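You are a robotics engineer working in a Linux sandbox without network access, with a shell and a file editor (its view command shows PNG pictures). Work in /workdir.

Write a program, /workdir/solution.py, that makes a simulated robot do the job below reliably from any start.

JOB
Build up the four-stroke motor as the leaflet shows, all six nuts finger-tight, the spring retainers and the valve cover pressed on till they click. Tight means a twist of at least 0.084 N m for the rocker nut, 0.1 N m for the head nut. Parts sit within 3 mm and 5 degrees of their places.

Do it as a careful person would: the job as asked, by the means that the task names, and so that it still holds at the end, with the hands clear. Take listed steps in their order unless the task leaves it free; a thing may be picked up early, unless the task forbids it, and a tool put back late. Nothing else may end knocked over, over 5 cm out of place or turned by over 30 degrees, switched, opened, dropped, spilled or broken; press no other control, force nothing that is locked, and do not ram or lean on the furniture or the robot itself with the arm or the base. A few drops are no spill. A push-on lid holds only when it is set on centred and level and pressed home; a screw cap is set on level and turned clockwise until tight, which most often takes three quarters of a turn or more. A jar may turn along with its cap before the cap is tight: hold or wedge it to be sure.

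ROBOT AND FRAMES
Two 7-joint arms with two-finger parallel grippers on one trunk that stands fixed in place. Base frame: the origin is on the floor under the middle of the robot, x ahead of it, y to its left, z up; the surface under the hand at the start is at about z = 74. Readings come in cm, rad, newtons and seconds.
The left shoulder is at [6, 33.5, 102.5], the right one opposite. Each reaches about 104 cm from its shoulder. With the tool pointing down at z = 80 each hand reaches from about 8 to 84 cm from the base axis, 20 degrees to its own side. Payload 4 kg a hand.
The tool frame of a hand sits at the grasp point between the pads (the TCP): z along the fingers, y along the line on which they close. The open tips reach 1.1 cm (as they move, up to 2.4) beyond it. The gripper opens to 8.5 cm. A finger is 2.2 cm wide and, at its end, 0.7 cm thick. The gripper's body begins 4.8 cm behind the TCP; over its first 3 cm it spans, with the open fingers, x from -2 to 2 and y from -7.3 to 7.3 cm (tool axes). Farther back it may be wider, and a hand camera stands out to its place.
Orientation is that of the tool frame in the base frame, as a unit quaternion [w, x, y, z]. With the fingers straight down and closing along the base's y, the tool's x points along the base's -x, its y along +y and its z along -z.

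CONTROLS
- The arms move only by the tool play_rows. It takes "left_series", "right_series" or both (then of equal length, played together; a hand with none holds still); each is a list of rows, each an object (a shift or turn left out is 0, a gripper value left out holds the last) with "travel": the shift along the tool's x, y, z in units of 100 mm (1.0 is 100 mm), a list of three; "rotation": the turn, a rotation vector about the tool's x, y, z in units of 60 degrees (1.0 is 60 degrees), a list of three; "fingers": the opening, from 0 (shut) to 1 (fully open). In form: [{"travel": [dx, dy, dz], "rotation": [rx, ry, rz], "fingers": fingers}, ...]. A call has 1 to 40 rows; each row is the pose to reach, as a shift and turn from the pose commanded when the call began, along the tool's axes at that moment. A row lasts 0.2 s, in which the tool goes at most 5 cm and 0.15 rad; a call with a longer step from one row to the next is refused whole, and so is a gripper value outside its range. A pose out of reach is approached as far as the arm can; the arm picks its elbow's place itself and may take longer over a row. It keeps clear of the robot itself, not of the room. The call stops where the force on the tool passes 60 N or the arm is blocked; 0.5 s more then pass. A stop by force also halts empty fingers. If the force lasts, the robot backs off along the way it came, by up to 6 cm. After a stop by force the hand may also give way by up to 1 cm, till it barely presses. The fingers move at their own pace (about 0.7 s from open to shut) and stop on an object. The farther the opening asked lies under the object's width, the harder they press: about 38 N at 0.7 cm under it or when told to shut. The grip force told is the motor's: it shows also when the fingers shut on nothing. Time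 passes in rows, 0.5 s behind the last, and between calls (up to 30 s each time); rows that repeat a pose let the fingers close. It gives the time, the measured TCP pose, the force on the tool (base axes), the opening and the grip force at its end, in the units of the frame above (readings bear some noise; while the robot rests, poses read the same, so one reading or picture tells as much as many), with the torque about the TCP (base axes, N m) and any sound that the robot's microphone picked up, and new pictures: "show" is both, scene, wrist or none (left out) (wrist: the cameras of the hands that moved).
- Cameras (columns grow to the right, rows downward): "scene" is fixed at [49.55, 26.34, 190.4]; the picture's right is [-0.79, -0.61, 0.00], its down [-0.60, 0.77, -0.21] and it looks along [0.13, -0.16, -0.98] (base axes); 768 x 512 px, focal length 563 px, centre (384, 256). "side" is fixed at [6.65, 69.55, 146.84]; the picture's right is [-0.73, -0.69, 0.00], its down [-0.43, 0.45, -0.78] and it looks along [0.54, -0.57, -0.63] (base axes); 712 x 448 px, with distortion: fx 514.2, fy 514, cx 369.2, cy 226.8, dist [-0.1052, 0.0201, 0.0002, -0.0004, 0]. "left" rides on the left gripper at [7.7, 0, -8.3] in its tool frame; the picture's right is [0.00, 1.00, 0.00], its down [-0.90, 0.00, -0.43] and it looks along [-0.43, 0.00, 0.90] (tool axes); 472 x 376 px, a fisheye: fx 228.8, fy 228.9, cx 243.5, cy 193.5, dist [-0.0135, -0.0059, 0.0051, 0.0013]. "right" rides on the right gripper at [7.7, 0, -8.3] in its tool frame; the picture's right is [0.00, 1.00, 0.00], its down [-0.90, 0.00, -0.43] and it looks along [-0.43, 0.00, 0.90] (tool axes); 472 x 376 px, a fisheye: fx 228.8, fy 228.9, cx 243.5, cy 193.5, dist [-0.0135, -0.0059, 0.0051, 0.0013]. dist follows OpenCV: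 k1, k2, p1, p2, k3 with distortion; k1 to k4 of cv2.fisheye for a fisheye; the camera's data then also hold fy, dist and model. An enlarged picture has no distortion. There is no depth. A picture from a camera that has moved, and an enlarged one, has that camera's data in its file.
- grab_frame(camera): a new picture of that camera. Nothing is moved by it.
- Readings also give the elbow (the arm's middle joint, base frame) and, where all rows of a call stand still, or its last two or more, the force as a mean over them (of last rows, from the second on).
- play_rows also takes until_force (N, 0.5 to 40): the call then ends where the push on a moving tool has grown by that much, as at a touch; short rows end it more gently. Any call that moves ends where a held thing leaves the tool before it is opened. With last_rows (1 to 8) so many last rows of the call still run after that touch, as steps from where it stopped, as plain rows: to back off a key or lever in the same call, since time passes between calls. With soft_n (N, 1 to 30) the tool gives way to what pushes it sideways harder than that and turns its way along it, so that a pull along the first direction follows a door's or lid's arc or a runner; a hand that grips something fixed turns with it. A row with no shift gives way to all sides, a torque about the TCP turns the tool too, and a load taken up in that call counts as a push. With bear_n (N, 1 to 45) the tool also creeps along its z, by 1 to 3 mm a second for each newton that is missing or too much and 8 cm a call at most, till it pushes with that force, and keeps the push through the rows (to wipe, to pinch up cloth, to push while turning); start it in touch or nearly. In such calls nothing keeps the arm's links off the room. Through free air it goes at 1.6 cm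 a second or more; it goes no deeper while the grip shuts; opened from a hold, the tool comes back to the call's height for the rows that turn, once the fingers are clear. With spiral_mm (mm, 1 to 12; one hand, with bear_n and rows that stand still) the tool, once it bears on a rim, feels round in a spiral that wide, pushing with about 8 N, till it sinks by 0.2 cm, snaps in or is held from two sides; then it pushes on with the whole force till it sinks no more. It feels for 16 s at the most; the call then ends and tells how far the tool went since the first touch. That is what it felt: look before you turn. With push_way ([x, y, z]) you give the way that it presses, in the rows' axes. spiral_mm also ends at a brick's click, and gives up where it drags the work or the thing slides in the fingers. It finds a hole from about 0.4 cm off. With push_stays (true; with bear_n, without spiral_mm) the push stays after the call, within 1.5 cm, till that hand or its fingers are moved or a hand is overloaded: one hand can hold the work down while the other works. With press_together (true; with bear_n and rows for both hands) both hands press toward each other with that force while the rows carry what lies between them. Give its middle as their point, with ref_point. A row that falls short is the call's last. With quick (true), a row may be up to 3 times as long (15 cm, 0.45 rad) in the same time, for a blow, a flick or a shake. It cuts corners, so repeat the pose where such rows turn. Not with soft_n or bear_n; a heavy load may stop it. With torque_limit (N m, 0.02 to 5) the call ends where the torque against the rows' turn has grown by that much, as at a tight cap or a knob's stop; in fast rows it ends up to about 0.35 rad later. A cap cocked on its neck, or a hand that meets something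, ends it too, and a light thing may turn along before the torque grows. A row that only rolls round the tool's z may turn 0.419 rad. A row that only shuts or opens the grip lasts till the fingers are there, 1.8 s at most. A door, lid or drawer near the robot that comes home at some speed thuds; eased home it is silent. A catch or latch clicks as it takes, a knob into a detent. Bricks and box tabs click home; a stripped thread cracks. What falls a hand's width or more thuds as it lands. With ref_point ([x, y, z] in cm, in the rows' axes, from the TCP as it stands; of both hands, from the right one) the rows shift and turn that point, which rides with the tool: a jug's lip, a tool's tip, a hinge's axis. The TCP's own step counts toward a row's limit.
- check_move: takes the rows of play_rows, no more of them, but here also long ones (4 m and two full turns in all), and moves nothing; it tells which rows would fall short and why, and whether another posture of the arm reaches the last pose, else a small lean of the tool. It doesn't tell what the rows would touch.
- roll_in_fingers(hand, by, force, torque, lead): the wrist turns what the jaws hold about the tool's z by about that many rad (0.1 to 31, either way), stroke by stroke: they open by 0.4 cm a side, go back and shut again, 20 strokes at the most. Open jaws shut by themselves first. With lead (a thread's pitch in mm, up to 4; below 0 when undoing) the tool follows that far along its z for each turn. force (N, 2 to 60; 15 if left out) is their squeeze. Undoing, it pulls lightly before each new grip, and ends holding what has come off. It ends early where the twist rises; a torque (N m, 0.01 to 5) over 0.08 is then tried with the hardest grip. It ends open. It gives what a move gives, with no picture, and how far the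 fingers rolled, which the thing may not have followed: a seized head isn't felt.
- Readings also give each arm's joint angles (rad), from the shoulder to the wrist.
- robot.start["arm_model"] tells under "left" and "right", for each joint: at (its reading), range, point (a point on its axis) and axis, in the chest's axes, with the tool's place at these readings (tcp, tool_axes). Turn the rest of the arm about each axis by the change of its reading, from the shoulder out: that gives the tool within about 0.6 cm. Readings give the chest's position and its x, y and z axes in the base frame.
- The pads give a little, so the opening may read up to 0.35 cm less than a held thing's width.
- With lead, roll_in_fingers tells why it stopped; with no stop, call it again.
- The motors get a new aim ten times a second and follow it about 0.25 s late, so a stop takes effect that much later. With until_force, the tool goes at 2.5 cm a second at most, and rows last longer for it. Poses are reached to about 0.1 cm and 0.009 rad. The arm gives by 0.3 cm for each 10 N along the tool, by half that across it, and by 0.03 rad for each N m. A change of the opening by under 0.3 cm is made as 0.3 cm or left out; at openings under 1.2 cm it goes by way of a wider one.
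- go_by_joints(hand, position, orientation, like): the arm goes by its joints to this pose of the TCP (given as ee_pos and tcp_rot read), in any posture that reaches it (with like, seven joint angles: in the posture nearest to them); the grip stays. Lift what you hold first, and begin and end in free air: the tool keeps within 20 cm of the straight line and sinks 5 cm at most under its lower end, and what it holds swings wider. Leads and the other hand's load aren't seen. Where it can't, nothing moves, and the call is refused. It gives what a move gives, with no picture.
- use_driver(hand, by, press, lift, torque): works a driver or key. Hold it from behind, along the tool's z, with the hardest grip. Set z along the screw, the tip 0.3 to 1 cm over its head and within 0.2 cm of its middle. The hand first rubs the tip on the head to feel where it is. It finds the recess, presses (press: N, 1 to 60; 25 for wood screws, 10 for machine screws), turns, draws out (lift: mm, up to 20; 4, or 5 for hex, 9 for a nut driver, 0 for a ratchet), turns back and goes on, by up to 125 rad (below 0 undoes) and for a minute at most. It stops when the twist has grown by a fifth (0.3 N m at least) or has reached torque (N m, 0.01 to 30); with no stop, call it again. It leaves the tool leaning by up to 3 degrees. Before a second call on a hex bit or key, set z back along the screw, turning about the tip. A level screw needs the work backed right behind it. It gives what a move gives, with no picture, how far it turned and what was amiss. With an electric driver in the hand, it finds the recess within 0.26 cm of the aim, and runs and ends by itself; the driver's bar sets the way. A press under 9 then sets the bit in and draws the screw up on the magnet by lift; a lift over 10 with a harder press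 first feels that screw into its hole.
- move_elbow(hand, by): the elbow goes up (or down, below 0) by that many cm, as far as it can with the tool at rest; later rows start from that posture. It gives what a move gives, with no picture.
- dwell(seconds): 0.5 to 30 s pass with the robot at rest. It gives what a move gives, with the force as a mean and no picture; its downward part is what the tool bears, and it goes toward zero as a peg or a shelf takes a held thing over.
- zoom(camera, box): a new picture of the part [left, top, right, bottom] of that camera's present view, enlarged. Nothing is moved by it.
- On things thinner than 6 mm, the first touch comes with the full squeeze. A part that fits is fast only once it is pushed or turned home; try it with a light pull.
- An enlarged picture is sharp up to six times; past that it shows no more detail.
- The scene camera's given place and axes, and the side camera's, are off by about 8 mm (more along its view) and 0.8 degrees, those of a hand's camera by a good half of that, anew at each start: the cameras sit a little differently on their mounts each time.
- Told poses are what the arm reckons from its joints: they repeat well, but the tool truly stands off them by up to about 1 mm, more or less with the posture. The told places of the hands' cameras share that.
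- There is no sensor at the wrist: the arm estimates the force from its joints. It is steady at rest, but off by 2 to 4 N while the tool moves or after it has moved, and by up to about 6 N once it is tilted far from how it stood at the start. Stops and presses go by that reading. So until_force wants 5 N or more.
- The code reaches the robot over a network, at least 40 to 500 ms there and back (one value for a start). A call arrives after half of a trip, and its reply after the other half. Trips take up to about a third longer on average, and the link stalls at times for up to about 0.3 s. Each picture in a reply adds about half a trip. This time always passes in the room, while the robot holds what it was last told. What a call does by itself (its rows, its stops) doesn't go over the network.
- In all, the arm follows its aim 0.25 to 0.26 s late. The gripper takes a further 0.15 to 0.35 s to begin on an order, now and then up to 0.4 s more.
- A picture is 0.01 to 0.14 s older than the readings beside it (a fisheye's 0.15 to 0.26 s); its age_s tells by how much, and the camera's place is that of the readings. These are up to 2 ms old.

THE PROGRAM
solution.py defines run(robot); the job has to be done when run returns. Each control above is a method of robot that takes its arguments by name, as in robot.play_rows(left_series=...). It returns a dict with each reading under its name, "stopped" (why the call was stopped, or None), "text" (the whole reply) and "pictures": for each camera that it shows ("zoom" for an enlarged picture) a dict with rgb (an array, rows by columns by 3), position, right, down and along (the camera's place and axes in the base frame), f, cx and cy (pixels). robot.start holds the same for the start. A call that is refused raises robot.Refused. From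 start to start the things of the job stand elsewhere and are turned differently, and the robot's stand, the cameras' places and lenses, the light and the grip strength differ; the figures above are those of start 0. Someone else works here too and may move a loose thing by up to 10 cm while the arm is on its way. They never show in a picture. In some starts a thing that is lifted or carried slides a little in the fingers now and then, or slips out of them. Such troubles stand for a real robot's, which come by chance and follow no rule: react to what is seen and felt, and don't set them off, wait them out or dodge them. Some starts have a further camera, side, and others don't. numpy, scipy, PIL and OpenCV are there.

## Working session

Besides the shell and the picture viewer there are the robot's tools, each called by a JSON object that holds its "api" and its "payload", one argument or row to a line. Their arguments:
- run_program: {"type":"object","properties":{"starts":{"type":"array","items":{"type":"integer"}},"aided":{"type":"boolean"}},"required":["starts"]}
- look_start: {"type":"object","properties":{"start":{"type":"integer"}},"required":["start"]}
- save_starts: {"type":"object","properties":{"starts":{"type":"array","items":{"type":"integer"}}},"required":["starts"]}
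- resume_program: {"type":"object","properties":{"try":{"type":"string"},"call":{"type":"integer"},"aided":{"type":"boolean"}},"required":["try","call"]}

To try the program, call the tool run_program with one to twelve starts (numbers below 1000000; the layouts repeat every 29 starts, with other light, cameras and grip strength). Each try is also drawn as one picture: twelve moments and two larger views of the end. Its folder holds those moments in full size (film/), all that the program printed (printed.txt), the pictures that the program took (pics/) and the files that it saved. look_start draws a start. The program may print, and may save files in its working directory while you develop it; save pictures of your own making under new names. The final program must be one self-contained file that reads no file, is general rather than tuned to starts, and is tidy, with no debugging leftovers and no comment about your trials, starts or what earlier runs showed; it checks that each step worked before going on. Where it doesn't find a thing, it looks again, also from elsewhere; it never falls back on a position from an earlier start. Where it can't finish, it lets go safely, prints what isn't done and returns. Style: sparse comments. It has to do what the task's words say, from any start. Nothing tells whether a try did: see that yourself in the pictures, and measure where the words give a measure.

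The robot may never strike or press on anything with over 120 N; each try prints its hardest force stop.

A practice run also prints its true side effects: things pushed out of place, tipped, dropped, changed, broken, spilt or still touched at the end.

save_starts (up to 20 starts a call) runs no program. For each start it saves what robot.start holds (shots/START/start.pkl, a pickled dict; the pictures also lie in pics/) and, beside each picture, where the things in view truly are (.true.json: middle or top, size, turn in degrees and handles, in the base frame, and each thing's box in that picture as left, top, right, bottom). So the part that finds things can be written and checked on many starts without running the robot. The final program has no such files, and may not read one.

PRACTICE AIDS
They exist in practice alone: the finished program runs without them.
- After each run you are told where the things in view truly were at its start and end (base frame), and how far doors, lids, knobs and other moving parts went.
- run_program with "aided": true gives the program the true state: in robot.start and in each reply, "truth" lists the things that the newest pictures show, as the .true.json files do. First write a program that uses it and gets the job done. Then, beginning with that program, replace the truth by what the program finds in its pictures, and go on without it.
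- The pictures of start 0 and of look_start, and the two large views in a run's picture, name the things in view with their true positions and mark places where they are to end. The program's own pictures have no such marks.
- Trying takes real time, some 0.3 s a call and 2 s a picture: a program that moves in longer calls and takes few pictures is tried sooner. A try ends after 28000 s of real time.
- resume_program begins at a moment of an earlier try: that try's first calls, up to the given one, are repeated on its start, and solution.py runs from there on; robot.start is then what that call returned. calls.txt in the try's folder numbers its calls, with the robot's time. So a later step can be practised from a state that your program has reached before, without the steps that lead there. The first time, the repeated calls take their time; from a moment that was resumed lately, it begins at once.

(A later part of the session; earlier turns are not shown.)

```bash
cd /workdir && cat dev/dbg.py dev/b.py dev/dry.py dev/dry.sh dev/lay.py dev/ed.py dev/lg.sh dev/skip.py
```

```text
# ======== development hooks
import time, pickle, zlib, base64, traceback, os
np.set_printoptions(precision=2, suppress=True, linewidth=220)
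_log = open('log.txt', 'w'); META = []; D = dict(n=0, t=0, view=None, t0=time.time())
SKIP = ()
KN = {k.name: k for k in LARGE + SMALL + (ROD, BALL, LEAFLET, GASKET_STAND)}
def log(*a): print(f"[{D['n']} {D['t']:.0f}s]", *a, file=_log, flush=True)
def extra(t): return ' | '.join(l.split('; the commanded pose now lies')[0].replace('the commanded pose is now the measured one', 'RESYNC') for l in t.split('\n') if l and not any(l.startswith(k) for k in ('left_', 'right_', 'chest', 'left joints', 'right joints', 'time_s', 'stops so far')))
def pp(P): return (P.p, P.R)
def pr(P): return f"{P.p} r{np.degrees(rotvec(P.R)).round(1)}"
class Spy:
    def __init__(s, robot):
        s._r = robot; s.start = dict(robot.start); s.Refused = robot.Refused
        if RESUME:
            D['n'] = RESUME['n']; s.start.update(s.dwell(seconds=.5)); s.start['pictures'] = {c: s.grab_frame(camera=c)['pictures'][c] for c in ('left', 'right')}
    def __getattr__(s, k):
        f = getattr(s._r, k)
        def g(**kw):
            try: r = f(**kw)
            except Exception as e: log('REFUSED', k, str(e)[:300]); raise
            D['truth'] = r.get('truth', D.get('truth')); D['n'] += 1; D['t'] = r.get('time_s', D['t'])
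            if k in ('play_rows', 'roll_in_fingers'):
                side = kw.get('hand') or ('left' if 'left_series' in kw else 'right'); rows = kw.get(side + '_series', [])
                o = {a: b for a, b in kw.items() if not a.endswith('series') and a != 'push_way'}
                log('   .', side[0], len(rows), o or '', f"g{rows[0]['fingers']*8.5:.1f}" if rows and 'fingers' in rows[0] else '', np.array(r[side + '_ee_pos']), 'e', (np.array(r[side + '_ee_pos']) - D.pop('goal').p if 'goal' in D else ''), 'F', np.array(r[side + '_ft_force']).round(1), 'M%.2f' % r[side + '_moment'][2], 'w', r[side + '_grip_width'], r[side + '_grip_force'], 'q', np.array(r[side + '_joint angles']).round(1), extra(r['text'])[:230])
            if k == 'dwell' and 'arm' in D: log('   . dwell', np.array(r[D['arm'].side + '_ee_pos']), 'e', np.array(r[D['arm'].side + '_ee_pos']) - D['arm'].aim.p, extra(r['text'])[:80])
            return r
        return g
_zoom = Arm.zoom
def zoom(s, points):
    v = _zoom(s, points); v.n = D['n']; D['view'] = v; return v
Arm.zoom = zoom
def tru(c):
    T = D.get('truth'); T = T.get('things') if isinstance(T, dict) else T
    if not T: return ''
    t = min(T, key=lambda t: norm(t['centre'] - c)); return f"TRUE {t['name']} {t['centre'] - c} y{t['yaw']} t{t['tilt']} {t['foot_top_z']}"
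def shot(tag, job, part, before, after, q):
    v = D['view']
    META.append(dict(n=v.n, tag=tag, kind=part.kind.name, cam=pp(v.pose), f=v.f, c=v.centre, tool=pp(v.tool), w=v.width, before=pp(before), after=pp(after), q=q,
                     others=[(o.kind.name, *pp(o.pose)) for o in job.parts if o is not part] + ([(job.load.part.kind.name, *pp(job.load.pose))] if job.load and job.load.part is not part else [])))
    pickle.dump(META, open('meta.pkl', 'wb'))
    d = after.p - before.p
    log(tag, part.kind.name, 'q', q, 'd(base)', d, 'd(tool)', d @ v.tool.R, 'r(tool)', np.degrees(rotvec(after.R @ before.R.T) @ v.tool.R).round(1), 'at', after.p, tru(after(part.kind.shape.centre)))
def hook(cls, name):
    def deco(f):
        old = getattr(cls, name); setattr(cls, name, lambda s, *a, **k: f(old, s, *a, **k))
    return deco
@hook(Arm, 'play')
def _(old, s, path, *a, **k):
    D['arm'] = s; D['goal'] = path[-1]; return old(s, path, *a, **k)
@hook(Bench, 'locate')
def _(old, s, arm, part, *a, **k):
    b = part.pose; r = old(s, arm, part, *a, **k); shot('locate', s, part, b, part.pose, round(float(part.quality), 2) if r else -1); return r
_gauge = Bench.gauge
@hook(Bench, 'gauge')
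def _(old, s, *a, **k):
    b = s.load.pose; r = old(s, *a, **k); shot('gauge', s, s.load.part, b, s.load.pose, round(r, 2)); return r
@hook(Job, 'sight')
def _(old, s, arm, step, *a, **k):
    c = s.carrier(step); b = c.pose; r = old(s, arm, step, *a, **k); shot('sight', s, c, b, c.pose, round(r, 2)); return r
@hook(Job, 'check')
def _(old, s, arm, part, *a, **k):
    r = old(s, arm, part, *a, **k); shot('check', s, part, part.pose, part.pose @ r[1], round(r[0], 2)); return r
@hook(Bench, 'take')
def _(old, s, part, p):
    log('TAKE', part.kind.name, part.centre, 'q%.2f' % part.quality, p.arm.side, 'final' if p.is_final else 'SHIFT' if p.is_rough else 'UP', 'cost %.1f risk %.1f' % (p.cost, p.risk), 'grip', part.kind.grips.index(p.grip), 'slant %.0f %.0f' % (slant(p.start @ p.grasp), slant(p.goal @ p.hold)), 'forced %.0f' % np.degrees(norm(rotvec(p.grasp.R @ p.hold.R.T))), 'roll %.1f %.1f' % (p.arm.posture(p.start @ p.grasp)[2], p.arm.posture(p.goal @ p.hold)[2]))
    r = old(s, part, p)
    if not r: log('NOT TAKEN')
    return r
@hook(Bench, 'rake')
def _(old, s, part):
    log('RAKE', part.kind.name, part.centre); r = old(s, part); log('RAKED', r); return r
@hook(Job, 'insert')
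def _(old, s, step, place, yaw):
    old(s, step, place, yaw); l = s.load; h, b = l.hold, l.pose; q = _gauge(s); shot('bottom', s, l.part, b, l.pose, round(q, 2)); log('   seat err', l.pose.p - s.seat(step, place).raised(step.rest).p); l.hold = h
@hook(Job, 'press')
def _(old, s, *a):
    r = old(s, *a); log('PRESSED', r); return r
@hook(Job, 'tighten')
def _(old, s, *a):
    r = old(s, *a); log('TIGHT', r); return r
@hook(Job, 'start_nut')
def _(old, s, *a):
    r = old(s, *a); log('STARTED', r); return r
@hook(Job, 'recover')
def _(old, s, *a):
    log('RECOVER'); return old(s, *a)
@hook(Job, 'attempt')
def _(old, s, *a):
    try: return old(s, *a)
    except Exception as e:
        log('TROUBLE', repr(e), [f.name for f in traceback.extract_tb(e.__traceback__) if f.name not in ('_', '<lambda>')]); print('TROUBLE', D['n'], str(e)[:60]); raise
@hook(Bench, 'take_stock')
def _(old, s, views, *a, **k):
    r = old(s, views, *a, **k)
    log('STOCK', ' '.join(f'{p.kind.name}({p.centre[0]:.0f},{p.centre[1]:.0f}){p.quality:.2f}' for p in s.parts if not p.mounted), 'MISSING', [k.name for k in s.missing()])
    pickle.dump([dict(rgb=cv2.imencode('.jpg', v.rgb, [1, 97, cv2.IMWRITE_JPEG_SAMPLING_FACTOR, cv2.IMWRITE_JPEG_SAMPLING_FACTOR_444])[1], cam=pp(v.pose), f=v.f, c=v.centre, tool=pp(v.tool), w=v.width) for v in views], open(f"survey{D['n']}.pkl", 'wb')); return r
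def plain(p): return (p.kind.name, *pp(p.pose), p.quality, p.mounted)
@hook(Job, 'mount')
def _(old, s, step, place):
    i = [(a, b) for a in STEPS for b in a.places].index((step, place))
    if RESUME and i < RESUME['i']: return
    if i >= UNTIL or i in SKIP: return
    pickle.dump(dict(n=D['n'], i=i, parts=[plain(p) for p in s.parts], stands=[plain(p) for p in s.stands], clutter=zlib.compress(np.uint8(s.clutter * 2).tobytes()), err={k: pp(a.mount_error) for k, a in ((a.side, a) for a in s.arms)}), open(f'state{i}.pkl', 'wb'))
    log('==== STEP', i, step.kind.name, place, 'real %.0f' % (time.time() - D['t0']))
    try: return old(s, step, place)
    except Exception as e:
        log('STEP FAILED', traceback.format_exc()); print('FAILED', i, repr(e)[:70])
        if i < 2 or s.load: raise
if RESUME:
    RESUME = pickle.loads(base64.b64decode(RESUME))
    @hook(Bench, 'wake')
    def _(old, s):
        for k, a in ((a.side, a) for a in s.arms): a.mount_error = Pose(*RESUME['err'][k])
        s.parts = [Part(KN[a], Pose(p, R), q, m) for a, p, R, q, m in RESUME['parts']]
        s.stands = [Part(KN[a], Pose(p, R), q, m) for a, p, R, q, m in RESUME.get('stands', [])]
        s.clutter = np.float32(np.frombuffer(zlib.decompress(RESUME['clutter']), np.uint8).reshape(300, 520) / 2); D['skip'] = 1
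    @hook(Bench, 'survey')
    def _(old, s, *a, **k):
        if not D.pop('skip', 0): old(s, *a, **k)
_run = run
def run(robot):
    try: _run(Spy(robot))
    except Exception as e: log(traceback.format_exc()); print('EXC', repr(e)[:100])
    import resource; log('END real %.0f cpu %.0f mem %d' % (time.time() - D['t0'], time.process_time(), resource.getrusage(0).ru_maxrss // 1024), {k: v for k, v in os.environ.items() if 'THREAD' in k})
"""b.py [until] [try_dir step] [extra.py]: builds solution.py with hooks"""
import sys,glob,base64,pickle
a=sys.argv[1:]; ex=[x for x in a if x.endswith('.py')]; a=[x for x in a if x not in ex]
s=''.join(open(f).read() for f in sorted(glob.glob('/workdir/src/*.py')))
R=None
if len(a)>2:
    raw=open(f'/workdir/runs/{a[1]}/state{a[2]}.pkl','rb').read(); R=base64.b64encode(raw).decode(); print('resume call',pickle.loads(raw)['n'])
s+=f'\nUNTIL={a[0] if a else 99}\nRESUME={R!r}\n'+open('/workdir/dev/dbg.py').read()+''.join(open(f).read() for f in ex)
open('/workdir/solution.py','w').write(s); compile(s,'s','exec')
from lay import *
def dry(J):
    out=[]; T=time.time()
    def tag(part,p): return f"{part.kind.name}({part.centre[0]:.0f},{part.centre[1]:.0f}){p.arm.side[0]}{'' if p.is_final else ' SH' if p.is_rough else ' UP'} c{p.cost:.0f} r{p.risk:.1f} g{part.kind.grips.index(p.grip)} s{slant(p.start@p.grasp):.0f}/{slant(p.goal@p.hold):.0f}"
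    cur={}
    def take(part,p):
        if p.risk>2.4 or p.is_rough or p.cost>(7 if p.is_final else 17): out.append(tag(part,p))
        cur['p']=(part,p); 
        if part.kind is GASKET: J.stands.append(Part(GASKET_STAND,part.pose))
        return True
    def put_down(goal): cur['p'][0].pose=goal
    def rake(part):
        s=choose_rake(J.arms,J.terrain(part),part)
        out.append(f"RAKE {part.kind.name}({part.centre[0]:.0f},{part.centre[1]:.0f}) {s and (s[2].round(1).tolist(), round(float(slant(s[1]))))}")
        if s: part.pose=part.pose.moved(s[2]*(1-.35/norm(s[2])))
        return bool(s)
    J.take,J.put_down,J.rake=take,put_down,rake; J.travel=J.sight=lambda *a:None
    for step in STEPS:
        if step.kind is HEAD: J.clear_around_block(); out.append('|')
        for place in step.places:
            try: yaw=J.fetch(step,place)
            except Trouble as e: out.append(f'FAIL {e} {[q.centre[:2].round().tolist() for q in J.all_of(step.kind)]}'); continue
            part=cur['p'][0]; part.pose=J.seat(step,place,yaw); part.mounted=True
    return out+['%.0fs'%(time.time()-T)]
if __name__=='__main__':
    for n in eval(sys.argv[1]): print(n,'; '.join(dry(lay(n))),flush=True)
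cd /workdir; python dev/dry.py "list(${1:-range(1,29)})[::2]" > v/l1.txt & python dev/dry.py "list(${1:-range(1,29)})[1::2]" > v/l2.txt; wait; sort -n v/l1.txt v/l2.txt
import sys,time,os,zlib; sys.path.insert(0,'/workdir/dev')
from mv import *
from tr import truth
from PIL import Image
cv2.setNumThreads(1)
class FA(Arm):
    def __init__(s,side):
        s.load=None; s.side=side; s.sign=1 if side=='left' else -1; s.shoulder=vec(6,33*s.sign,102.5); s.mount=Pose((7.7,0,-8.3))
def where(n):
    for d in sorted(glob.glob('/workdir/runs/*_start*')):
        r,s=int(d.split('/')[-1][:3]),int(d.split('start')[-1])
        if r>=22 and s==n and any(120<int(f.split('survey')[-1][:-4])<160 for f in glob.glob(d+'/survey*.pkl') if f[-5].isdigit()): return r,s
def have(): return [n for n in range(29) if where(n)]
def views(n): return surveys(*where(n))
def blank():
    J=Job.__new__(Job); J.arms=[FA(s) for s in ('left','right')]; J.parts,J.doubts,J.stands,J.misses=[],[],[],[]; return J
def lay(n,redo=''):
    f=f'/workdir/v/J{n}.pkl'; J=blank(); V=None
    if os.path.exists(f) and 'd' not in redo:
        P,J.clutter=pickle.load(open(f,'rb')); J.parts=[Part(KN[a],Pose(p,R),q) for a,p,R,q in P]
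    else: V=views(n); J.photograph=lambda st:V; J.survey(); redo+='s'
    if 'c' in redo: J.clutter=clutter_map(V or views(n),J.parts)
    if redo: pickle.dump(([(p.kind.name,p.pose.p,p.pose.R,p.quality) for p in J.parts],J.clutter),open(f,'wb'))
    return J
def from_state(run,s,i):
    R=pickle.load(open(f'/workdir/runs/{run:03d}_start{s}/state{i}.pkl','rb')); J=blank()
    J.parts=[Part(KN[a], Pose(p, Rr), q, m) for a, p, Rr, q, m in R['parts']]
    J.clutter=np.float32(np.frombuffer(zlib.decompress(R['clutter']), np.uint8).reshape(300, 520) / 2); return J
def show(J):
    T=J.terrain(); return np.ascontiguousarray(cv2.applyColorMap(np.uint8(np.sqrt(T.layers[0]/3000)*255),cv2.COLORMAP_TURBO)[::-1,::-1,::-1][150:800,100:1500])
def report(n,J):
    T=truth(n%29); T=T.values() if isinstance(T,dict) else T; bad=[]
    for t in T:
        d,p=min(((norm(p.centre[:2]-t['centre'][:2]),p) for p in J.parts),key=lambda x:x[0])
        if d>.7 or p.kind.name.split()[-1] not in t['name']: bad.append((t['name'],t['centre'][:2],p.kind.name,round(d,1)))
    return f"{n} {[p.pose.p[:2].round().tolist() for p in J.parts if p.kind in (BALL,LEAFLET)]} missing {[k.name for k in J.missing()]} bad {bad} low {[(p.kind.name,round(p.quality,2)) for p in J.parts if p.quality<.5]}"
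def sheet(ns,f='v/a.png',cols=3,k=.45):
    ims=[cv2.putText(cv2.resize(show(lay(n)),None,fx=k,fy=k,interpolation=cv2.INTER_AREA),str(n),(5,int(630*k)),0,.7,(255,255,255),2) for n in ns]; ims+=[ims[0]*0]*(-len(ims)%cols)
    Image.fromarray(np.vstack([np.hstack(ims[i:i+cols]) for i in range(0,len(ims),cols)])).save(f)
if __name__=='__main__':
    for n in eval(sys.argv[1]): print(report(n,lay(n,sys.argv[2])),flush=True)
def rep(f,a,b,n=None):
    f='/workdir/src/'+f; s=open(f).read(); assert a in s,a
    open(f,'w').write(s.replace(a,b))
def block(f,start,end,new):
    f='/workdir/src/'+f; s=open(f).read(); i=s.index(start); j=s.index(end,i+1) if end else len(s)
    open(f,'w').write(s[:i]+new+s[j:])
#!/bin/bash
# lg.sh RUN START [from-step] [to-step] [v]
f=/workdir/runs/$(printf %03d $1)_start$2/log.txt
awk -v a=${3:--1} -v b=${4:-99} 'BEGIN{s=-1} /==== STEP/{s=$5} s>=a&&s<=b' $f | sed -E 's/stopped in row ([0-9]+) \((left|right) hand\): the force on the tool changed[^|]*/TOUCH\1/; s/ +/ /g; s/\[ /[/g' | if [ -z "$5" ]; then grep -v '\] \. [lr] '; else cat; fi | cut -c1-${W:-230}
SKIP = (2, 3, 4, 5)
```

```bash
cd /workdir && cat src/15_shape.py
```

```text
# ---------------------------------------------------------------- shapes

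def ring(r, n, x=0.0, y=0.0):
    angle = (np.arange(n) + 0.5) * 2 * np.pi / n
    return np.column_stack([x + r * np.cos(angle), y + r * np.sin(angle)])


def oblong(x0, x1, y0, y1, r=0.0):
    corners = [(x1 - r, y1 - r), (x0 + r, y1 - r), (x0 + r, y0 + r), (x1 - r, y0 + r)]
    angles = np.pi / 2 * (np.linspace(0, 1, 4) if r else vec(0))
    return np.array([(x + r * np.cos(a), y + r * np.sin(a))
                     for i, (x, y) in enumerate(corners) for a in angles + i * np.pi / 2])


def level(points, z):
    return np.column_stack([points, np.full(len(points), z)])


def pairs(x, *ys):
    return [(side * x, y) for y in ys for side in (-1, 1)]


class Shape:
    """Convex bodies, with the edges and round flanks that show on them."""

    def __init__(self, step):
        self.step, self.bodies, self.edges, self.tubes, self.balls = step, [], [], [], []

    def line(self, a, b):
        a, b = np.array(a, float), np.array(b, float)
        n = max(1, round(norm(b - a) / self.step))
        return np.stack([a + (b - a) * (np.arange(n)[:, None] + 0.5) / n, np.tile(unit(b - a), (n, 1))], axis=1)

    def trace(self, points, closed=True):
        for a, b in zip(points, list(points[1:]) + [points[0]] * closed):
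            self.edges.extend(self.line(a, b))
        return self

    def hole(self, x, y, r, *heights):
        spokes = level(ring(1, max(12, round(6.3 * r / self.step))), 0)
        self.edges += [(vec(x, y, z) + r * s, np.cross(UP, s)) for z in heights for s in spokes]
        return self

    def solid(self, *corners):
        self.bodies.append(np.vstack(corners).astype(float))
        return self

    def prism(self, polygon, z0, z1):
        low, high = level(polygon, z0), level(polygon, z1)
        if len(polygon) <= 6:
            for a, b in zip(low, high):
                self.edges.extend(self.line(a, b))
        return self.trace(low).trace(high).solid(low, high)

    def peg(self, x, y, r, z0, z1):
        self.tubes.append((vec(x, y, z0), vec(x, y, z1), r))
        return self.hole(x, y, r, z0, z1).solid(*(level(ring(r, 16 if r > 0.8 else 8, x, y), z) for z in (z0, z1)))

    def add(self, other, pose):
        self.bodies += [pose(body) for body in other.bodies]
        self.edges += [(pose(point), pose.R @ tangent) for point, tangent in other.edges]
        self.tubes += [(pose(a), pose(b), r) for a, b, r in other.tubes]
        return self

    @cached_property
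    def corners(self):
        return np.vstack(self.bodies)

    @cached_property
    def centre(self):
        return (self.corners.min(axis=0) + self.corners.max(axis=0)) / 2

    @cached_property
    def radius(self):
        return float(np.linalg.norm(self.corners - self.centre, axis=1).max())

    @cached_property
    def planes(self):
        faces = [np.unique(ConvexHull(body).equations.round(4) + 0.0, axis=0) for body in self.bodies]
        return np.float32(np.vstack(faces)), np.cumsum([0] + [len(f) for f in faces[:-1]])

    @cached_property
    def fixed_edges(self):
        return np.array(self.edges).reshape(-1, 2, 3)

    @cached_property
    def skin(self):
        """Points all over its surface, a step apart."""
        points = []
        for body in self.bodies:
            for triangle in body[ConvexHull(body).simplices]:
                n = int(np.ceil(np.linalg.norm(triangle - np.roll(triangle, 1, axis=0), axis=1).max() / self.step))
                points.append(np.array([(i, j, n - i - j) for i in range(n + 1) for j in range(n + 1 - i)]) / n @ triangle)
        points = np.vstack(self.bodies + points)
        return points[np.unique((points / self.step).round(), axis=0, return_index=True)[1]]

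    def hides(self, points, eye, skin=-0.025):
        hidden = np.zeros(len(points), bool)
        near = np.linalg.norm(np.cross(unit(points - eye), self.centre - eye), axis=1) < self.radius + 0.1
        if near.any():
            planes, first = self.planes
            height = planes[:, :3] @ np.float32(points[near].T) + planes[:, 3:] - np.float32(skin)
            fall = height - (planes @ np.float32([*eye, 1]) - np.float32(skin))[:, None] + np.float32(1e-6)
            enter = np.maximum.reduceat(np.where(fall > 0, height / fall, 0), first)
            leave = np.minimum.reduceat(np.where(fall < 0, height / fall, 1), first)
            hidden[near] = (np.maximum(enter, 0) < leave).any(axis=0)
        return hidden

    def outline(self, eye, most=2000):
        """Points and tangents of all that shows from the eye."""
        edges = [self.fixed_edges]
        for a, b, r in self.tubes:
            axis = (b - a) / norm(b - a)
            across = eye - a - axis * (axis @ (eye - a))
            if norm(across) > r + 0.15 * norm(eye - b):
                c, across, along = r / norm(across), across / norm(across), self.line(a, b)
                aside = np.sqrt(1 - c * c) * (axis[[1, 2, 0]] * across[[2, 0, 1]] - axis[[2, 0, 1]] * across[[1, 2, 0]])
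                edges += [along + np.array([r * (c * across + side * aside), 0 * UP]) for side in (-1, 1)]
        for centre, r in self.balls:
            sight, c = unit(eye - centre), r / norm(eye - centre)
            spokes = level(ring(1, max(32, int(6.3 * r / self.step))), 0) @ tipping(UP, sight).T
            edges.append(np.stack([centre + r * (c * sight + np.sqrt(1 - c * c) * spokes), np.cross(sight, spokes)], axis=1))
        edges = np.concatenate(edges)
        edges = edges[np.linspace(0, len(edges) - 1, min(len(edges), most)).astype(int)]
        edges = edges[~self.hides(edges[:, 0], eye)]
        return edges[:, 0], edges[:, 1]


ALONG_X = Pose(R=turn(np.pi / 2 * EY))
ALONG_Y = Pose(R=turn(-np.pi / 2 * EX))
UPSIDE_DOWN = Pose(R=turn(np.pi * EY))

# The motor's frame lies on the table under the block: x along its long side, y toward the push rods.
BLOCK_TOP, DECK = 9.2, 12.4
STUDS, ROD_HOLES = pairs(5.2, 3.8, -3.8), pairs(1.9, 2.6)
ROCKER_STUDS, VALVES = pairs(1.9, 0.0), pairs(1.9, -2.6)
HEXAGON = ring(0.75, 6)
ROD_LENGTH, BALL_RADIUS = 11.1, 9.6


def block_shape():
    shape = Shape(0.3).prism(oblong(-9.5, 9.5, -6.6, 6.6, 0.8), 0, 0.7)
    top = oblong(-6.4, 6.4, -5.2, 5.2, 1.0)
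    shape.trace(level(top, BLOCK_TOP)).solid(level(top, 0.7), level(top, BLOCK_TOP))
    shape.hole(0, -1.3, 2.6, BLOCK_TOP)
    for x, y in ROD_HOLES:
        shape.hole(x, y, 0.46, BLOCK_TOP)
    for x, y in STUDS:
        shape.peg(x, y, 0.39, BLOCK_TOP, BLOCK_TOP + 3.0).peg(x, y, 0.37, BLOCK_TOP + 3.0, BLOCK_TOP + 4.0)
    for x, y in pairs(8.0, 5.0, -5.0):
        shape.solid(*(level(ring(0.8, 8, x, y), z) for z in (0.7, 1.4)))
    return shape.add(Shape(0.3).peg(0, 0, 1.9, 6.0, 6.7).peg(0, 0, 0.7, 6.7, 8.7), ALONG_X.raised(2.95))


def gasket_shape():
    shape = Shape(0.25).prism(oblong(-6.3, 6.3, -5.1, 5.1, 1.0), 0, 0.2)
    shape.hole(0, -1.3, 2.7, 0.2).hole(0, -1.3, 3.0, 0.2)
    for (x, y), r in zip(STUDS + ROD_HOLES, [0.47] * 4 + [0.6] * 2):
        shape.hole(x, y, r, 0.2)
    return shape


def valve_gear_shape(step):
    """The inner part of the head."""
    shape = Shape(step).solid(*(level(oblong(-6.4, 6.4, -5.2, 5.2, 1.0), z) for z in (0, 3.0)))
    shape.prism(oblong(-2.7, 2.7, -1.1, 1.7), 3.0, 4.25).trace(level(oblong(-2.55, 2.55, -0.95, 1.55), 4.4))
    shape.trace(level(oblong(-3.33, 3.33, -4.0, 4.0, 0.4), 3.47))
    for wall in ((3.2, 3.5, -4.1, 4.1), (-3.5, -3.2, -4.1, 4.1), (-3.4, 3.4, 3.85, 4.15), (-3.4, 3.4, -4.15, -3.85)):
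        shape.solid(level(oblong(*wall), 3.0), level(oblong(*wall), 3.47))
    for x, y in ROD_HOLES:
        shape.hole(x, y, 0.5, 3.0)
    for x, y in ROCKER_STUDS:
        shape.peg(x, y, 0.5, 4.4, 6.35).peg(x, y, 0.3, 6.35, 7.38).peg(x, y, 0.21, 7.38, 7.5)
    for x, y in VALVES:
        shape.peg(x, y, 0.6, 3.0, 3.7).peg(x, y, 0.3, 3.8, 6.35).peg(x, y, 0.21, 6.35, 6.45)
    return shape


def head_shape():
    shape, top = valve_gear_shape(0.25), oblong(-6.4, 6.4, -5.2, 5.2, 1.0)
    shape.trace(level(top, 3.0)).trace(level(top, 0))
    for x, y in STUDS:
        shape.hole(x, y, 0.47, 3.0)
    plug = Shape(0.25).peg(0, 0, 0.8, -6.0, -5.2).peg(0, 0, 0.52, -7.8, -6.0).peg(0, 0, 0.2, -8.6, -7.8)
    ports = Shape(0.25).peg(0, 0, 1.0, 6.4, 7.0).peg(0, 0, 1.0, -7.0, -6.4)
    return shape.add(plug, ALONG_Y.raised(1.5)).add(ports, ALONG_X.moved(vec(0, -1.3, 1.5)))


def stud_ends_shape():
    """The block's studs where they stand out of the head."""
    shape = Shape(0.05)
    for x, y in STUDS:
        shape.hole(x, y, 0.47, 3.0).peg(x, y, 0.38, 3.0, 3.7).hole(x, y, 0.29, 3.9)
    return shape


def plate_shape():
    shape = Shape(0.15).prism(oblong(-2.8, 2.8, -0.9, 3.4, 0.4), 0, 0.25)
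    for (x, y), r in zip(ROCKER_STUDS + ROD_HOLES, (0.58, 0.58, 0.41, 0.41)):
        shape.hole(x, y, r, 0.25)
    return shape.prism(oblong(-0.65, 0.65, 0.6, 0.9), 0.25, 1.7)


def rod_shape():
    shape, ends = Shape(0.2), (0.3 * UP, (ROD_LENGTH - 0.3) * UP)
    shape.tubes, shape.balls = [(*ends, 0.3)], [(end, 0.3) for end in ends]
    return shape.solid(*(level(ring(0.3, 12), z) for z in (0.3, ROD_LENGTH - 0.3)), [0 * UP, ROD_LENGTH * UP])


def rocker_shape():
    shape = Shape(0.15).prism(oblong(-0.85, 0.85, -3.2, 3.2, 0.3), 0, 0.25).hole(0, 0, 0.35, 0, 0.25)
    side = [(0, -3.0), (-0.6, -3.0), (-1.2, -1.0), (-1.2, 1.0), (-0.6, 3.0), (0, 3.0)]
    return shape.add(Shape(0.15).prism(side, 0.65, 0.85).prism(side, -0.85, -0.65), ALONG_X)


def cover_shape():
    shape = Shape(0.2).prism(oblong(-3.8, 3.8, -4.5, 4.5, 0.75), 0, 6.13)
    return shape.prism(oblong(-1.2, 1.2, -2.8, 2.8, 0.35), 6.2, 7.3).trace(level(oblong(-0.9, 0.9, -2.5, 2.5), 7.6))


def ball_shape(r):
    shape = Shape(0.3)
    shape.balls = [(0 * UP, r)]
    rings = [level(ring(r * np.cos(a), 24), r * np.sin(a)) for a in (-1.4, -0.7, *np.linspace(0, 1.4, 10))]
    for pair in zip(rings, rings[1:]):
        shape.solid(*pair)
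    return shape


def leaflet_shape():
    """A board that leans back by 30 degrees over its foot plate."""
    shape = Shape(0.4).trace([(0, -21, 0.2), (0, 21, 0.2)], False)
    for y in (-21, 21):
        shape.trace([(14.85, y, 25.9), (0, y, 0.2), (18, y, 0.2)], False)
    for x in np.arange(0, 14.8, 0.99):
        shape.solid([(x + dx, y, z) for y in (-21, 21) for dx in (0, 0.99) for z in (0, 0.2 + 1.732 * (x + dx))])
    return shape.solid(*(level(oblong(14.85, 18.5, -21, 21), z) for z in (0, 25.9)))


def head_nut_shape():
    return Shape(0.1).peg(0, 0, 0.85, 0, 0.15).prism(HEXAGON, 0.15, 1.6).hole(0, 0, 0.44, 0, 1.6)


def rocker_nut_shape():
    return Shape(0.1).peg(0, 0, 0.55, 0, 0.98).prism(HEXAGON, 0.98, 1.89).hole(0, 0, 0.33, 0, 1.89)


def retainer_shape():
    return Shape(0.1).peg(0, 0, 1.05, 0, 0.6).hole(0, 0, 0.9, 0.75).solid(level(ring(1.05, 16), 0.6), level(ring(0.9, 16), 0.75)).hole(0, 0, 0.33, 0, 0.75)


@lru_cache(maxsize=None)
def pads_shape(width):
    """The finger pads as the hand camera sees them."""
    shape, tip = Shape(0.2), tip_depth(width) - 0.42
    root = tip - 3.37
    for side in (-1, 1):
        inner, rubber, outer = side * (width / 2 + vec(0, 0.15, 0.65))
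        for x, y in ((1.1, outer), (1.1, rubber), (-1.1, inner)):
            shape.trace([(x, y, root + 0.1), (x, y, tip - 0.1)], False)
        for z in (root, tip):
            shape.add(Shape(0.05).trace([(1.1, rubber, z), (1.1, outer, z)], False), Pose())
        shape.solid(*(level(oblong(-1.1, 1.1, inner, outer), z) for z in (root, tip)))
    return shape


@lru_cache(maxsize=None)
def finger_shape(width):
    shape, tip = Shape(0.3), tip_depth(width)

    def section(x, y0, y1, z):
        return level(oblong(-x, x, y0, y1), z)

    for side in (-1, 1):
        inner, outer, bracket, knee, elbow = side * (width / 2 + vec(0, 0.65, 1.3, 3.05, 6.4 - 0.4 * width))
        shape.solid(section(1.1, inner, outer, tip), section(1.1, inner, outer, tip - 3.75))
        shape.solid(section(0.7, outer, bracket, tip - 0.65), section(1.35, inner, knee, tip - 4.5))
        shape.solid(section(1.35, inner, knee, tip - 4.5), section(1.9, side * 0.5, elbow, -6.0), section(1.9, side * 0.5, elbow, -8.0))
    return shape


@lru_cache(maxsize=None)
def wrist_points():
    """The gripper's body with its plug and cameras, and the arm up to the wrist."""
    near, far = Shape(0.8), Shape(1.8)
    near.solid(level(oblong(-2, 2, -2, 2), -4.8), *(level(oblong(-2, 2, -4.2, 4.2), z) for z in (-8.3, -10)))
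    near.solid(*(level(ring(3.8, 24), z) for z in (-10, -14))).solid(*(level(oblong(-5.4, -3.4, -1.3, 1.3), z) for z in (-8.6, -12.2)))
    near.solid([(x, y, z) for y in (-1.4, 1.4) for x, z in ((3.7, -11.6), (3.7, -12.8), (6.3, -9.3), (8.4, -8.3), (9.9, -11.2))])
    far.solid(*(level(oblong(3.5, 8, -4.6, 4.6), z) for z in (-13, -18)))
    far.solid(level(ring(3.9, 12), -14), level(ring(4.8, 12), -26), level(ring(4.8, 12), -34))
    return np.vstack([near.skin, far.skin])
```

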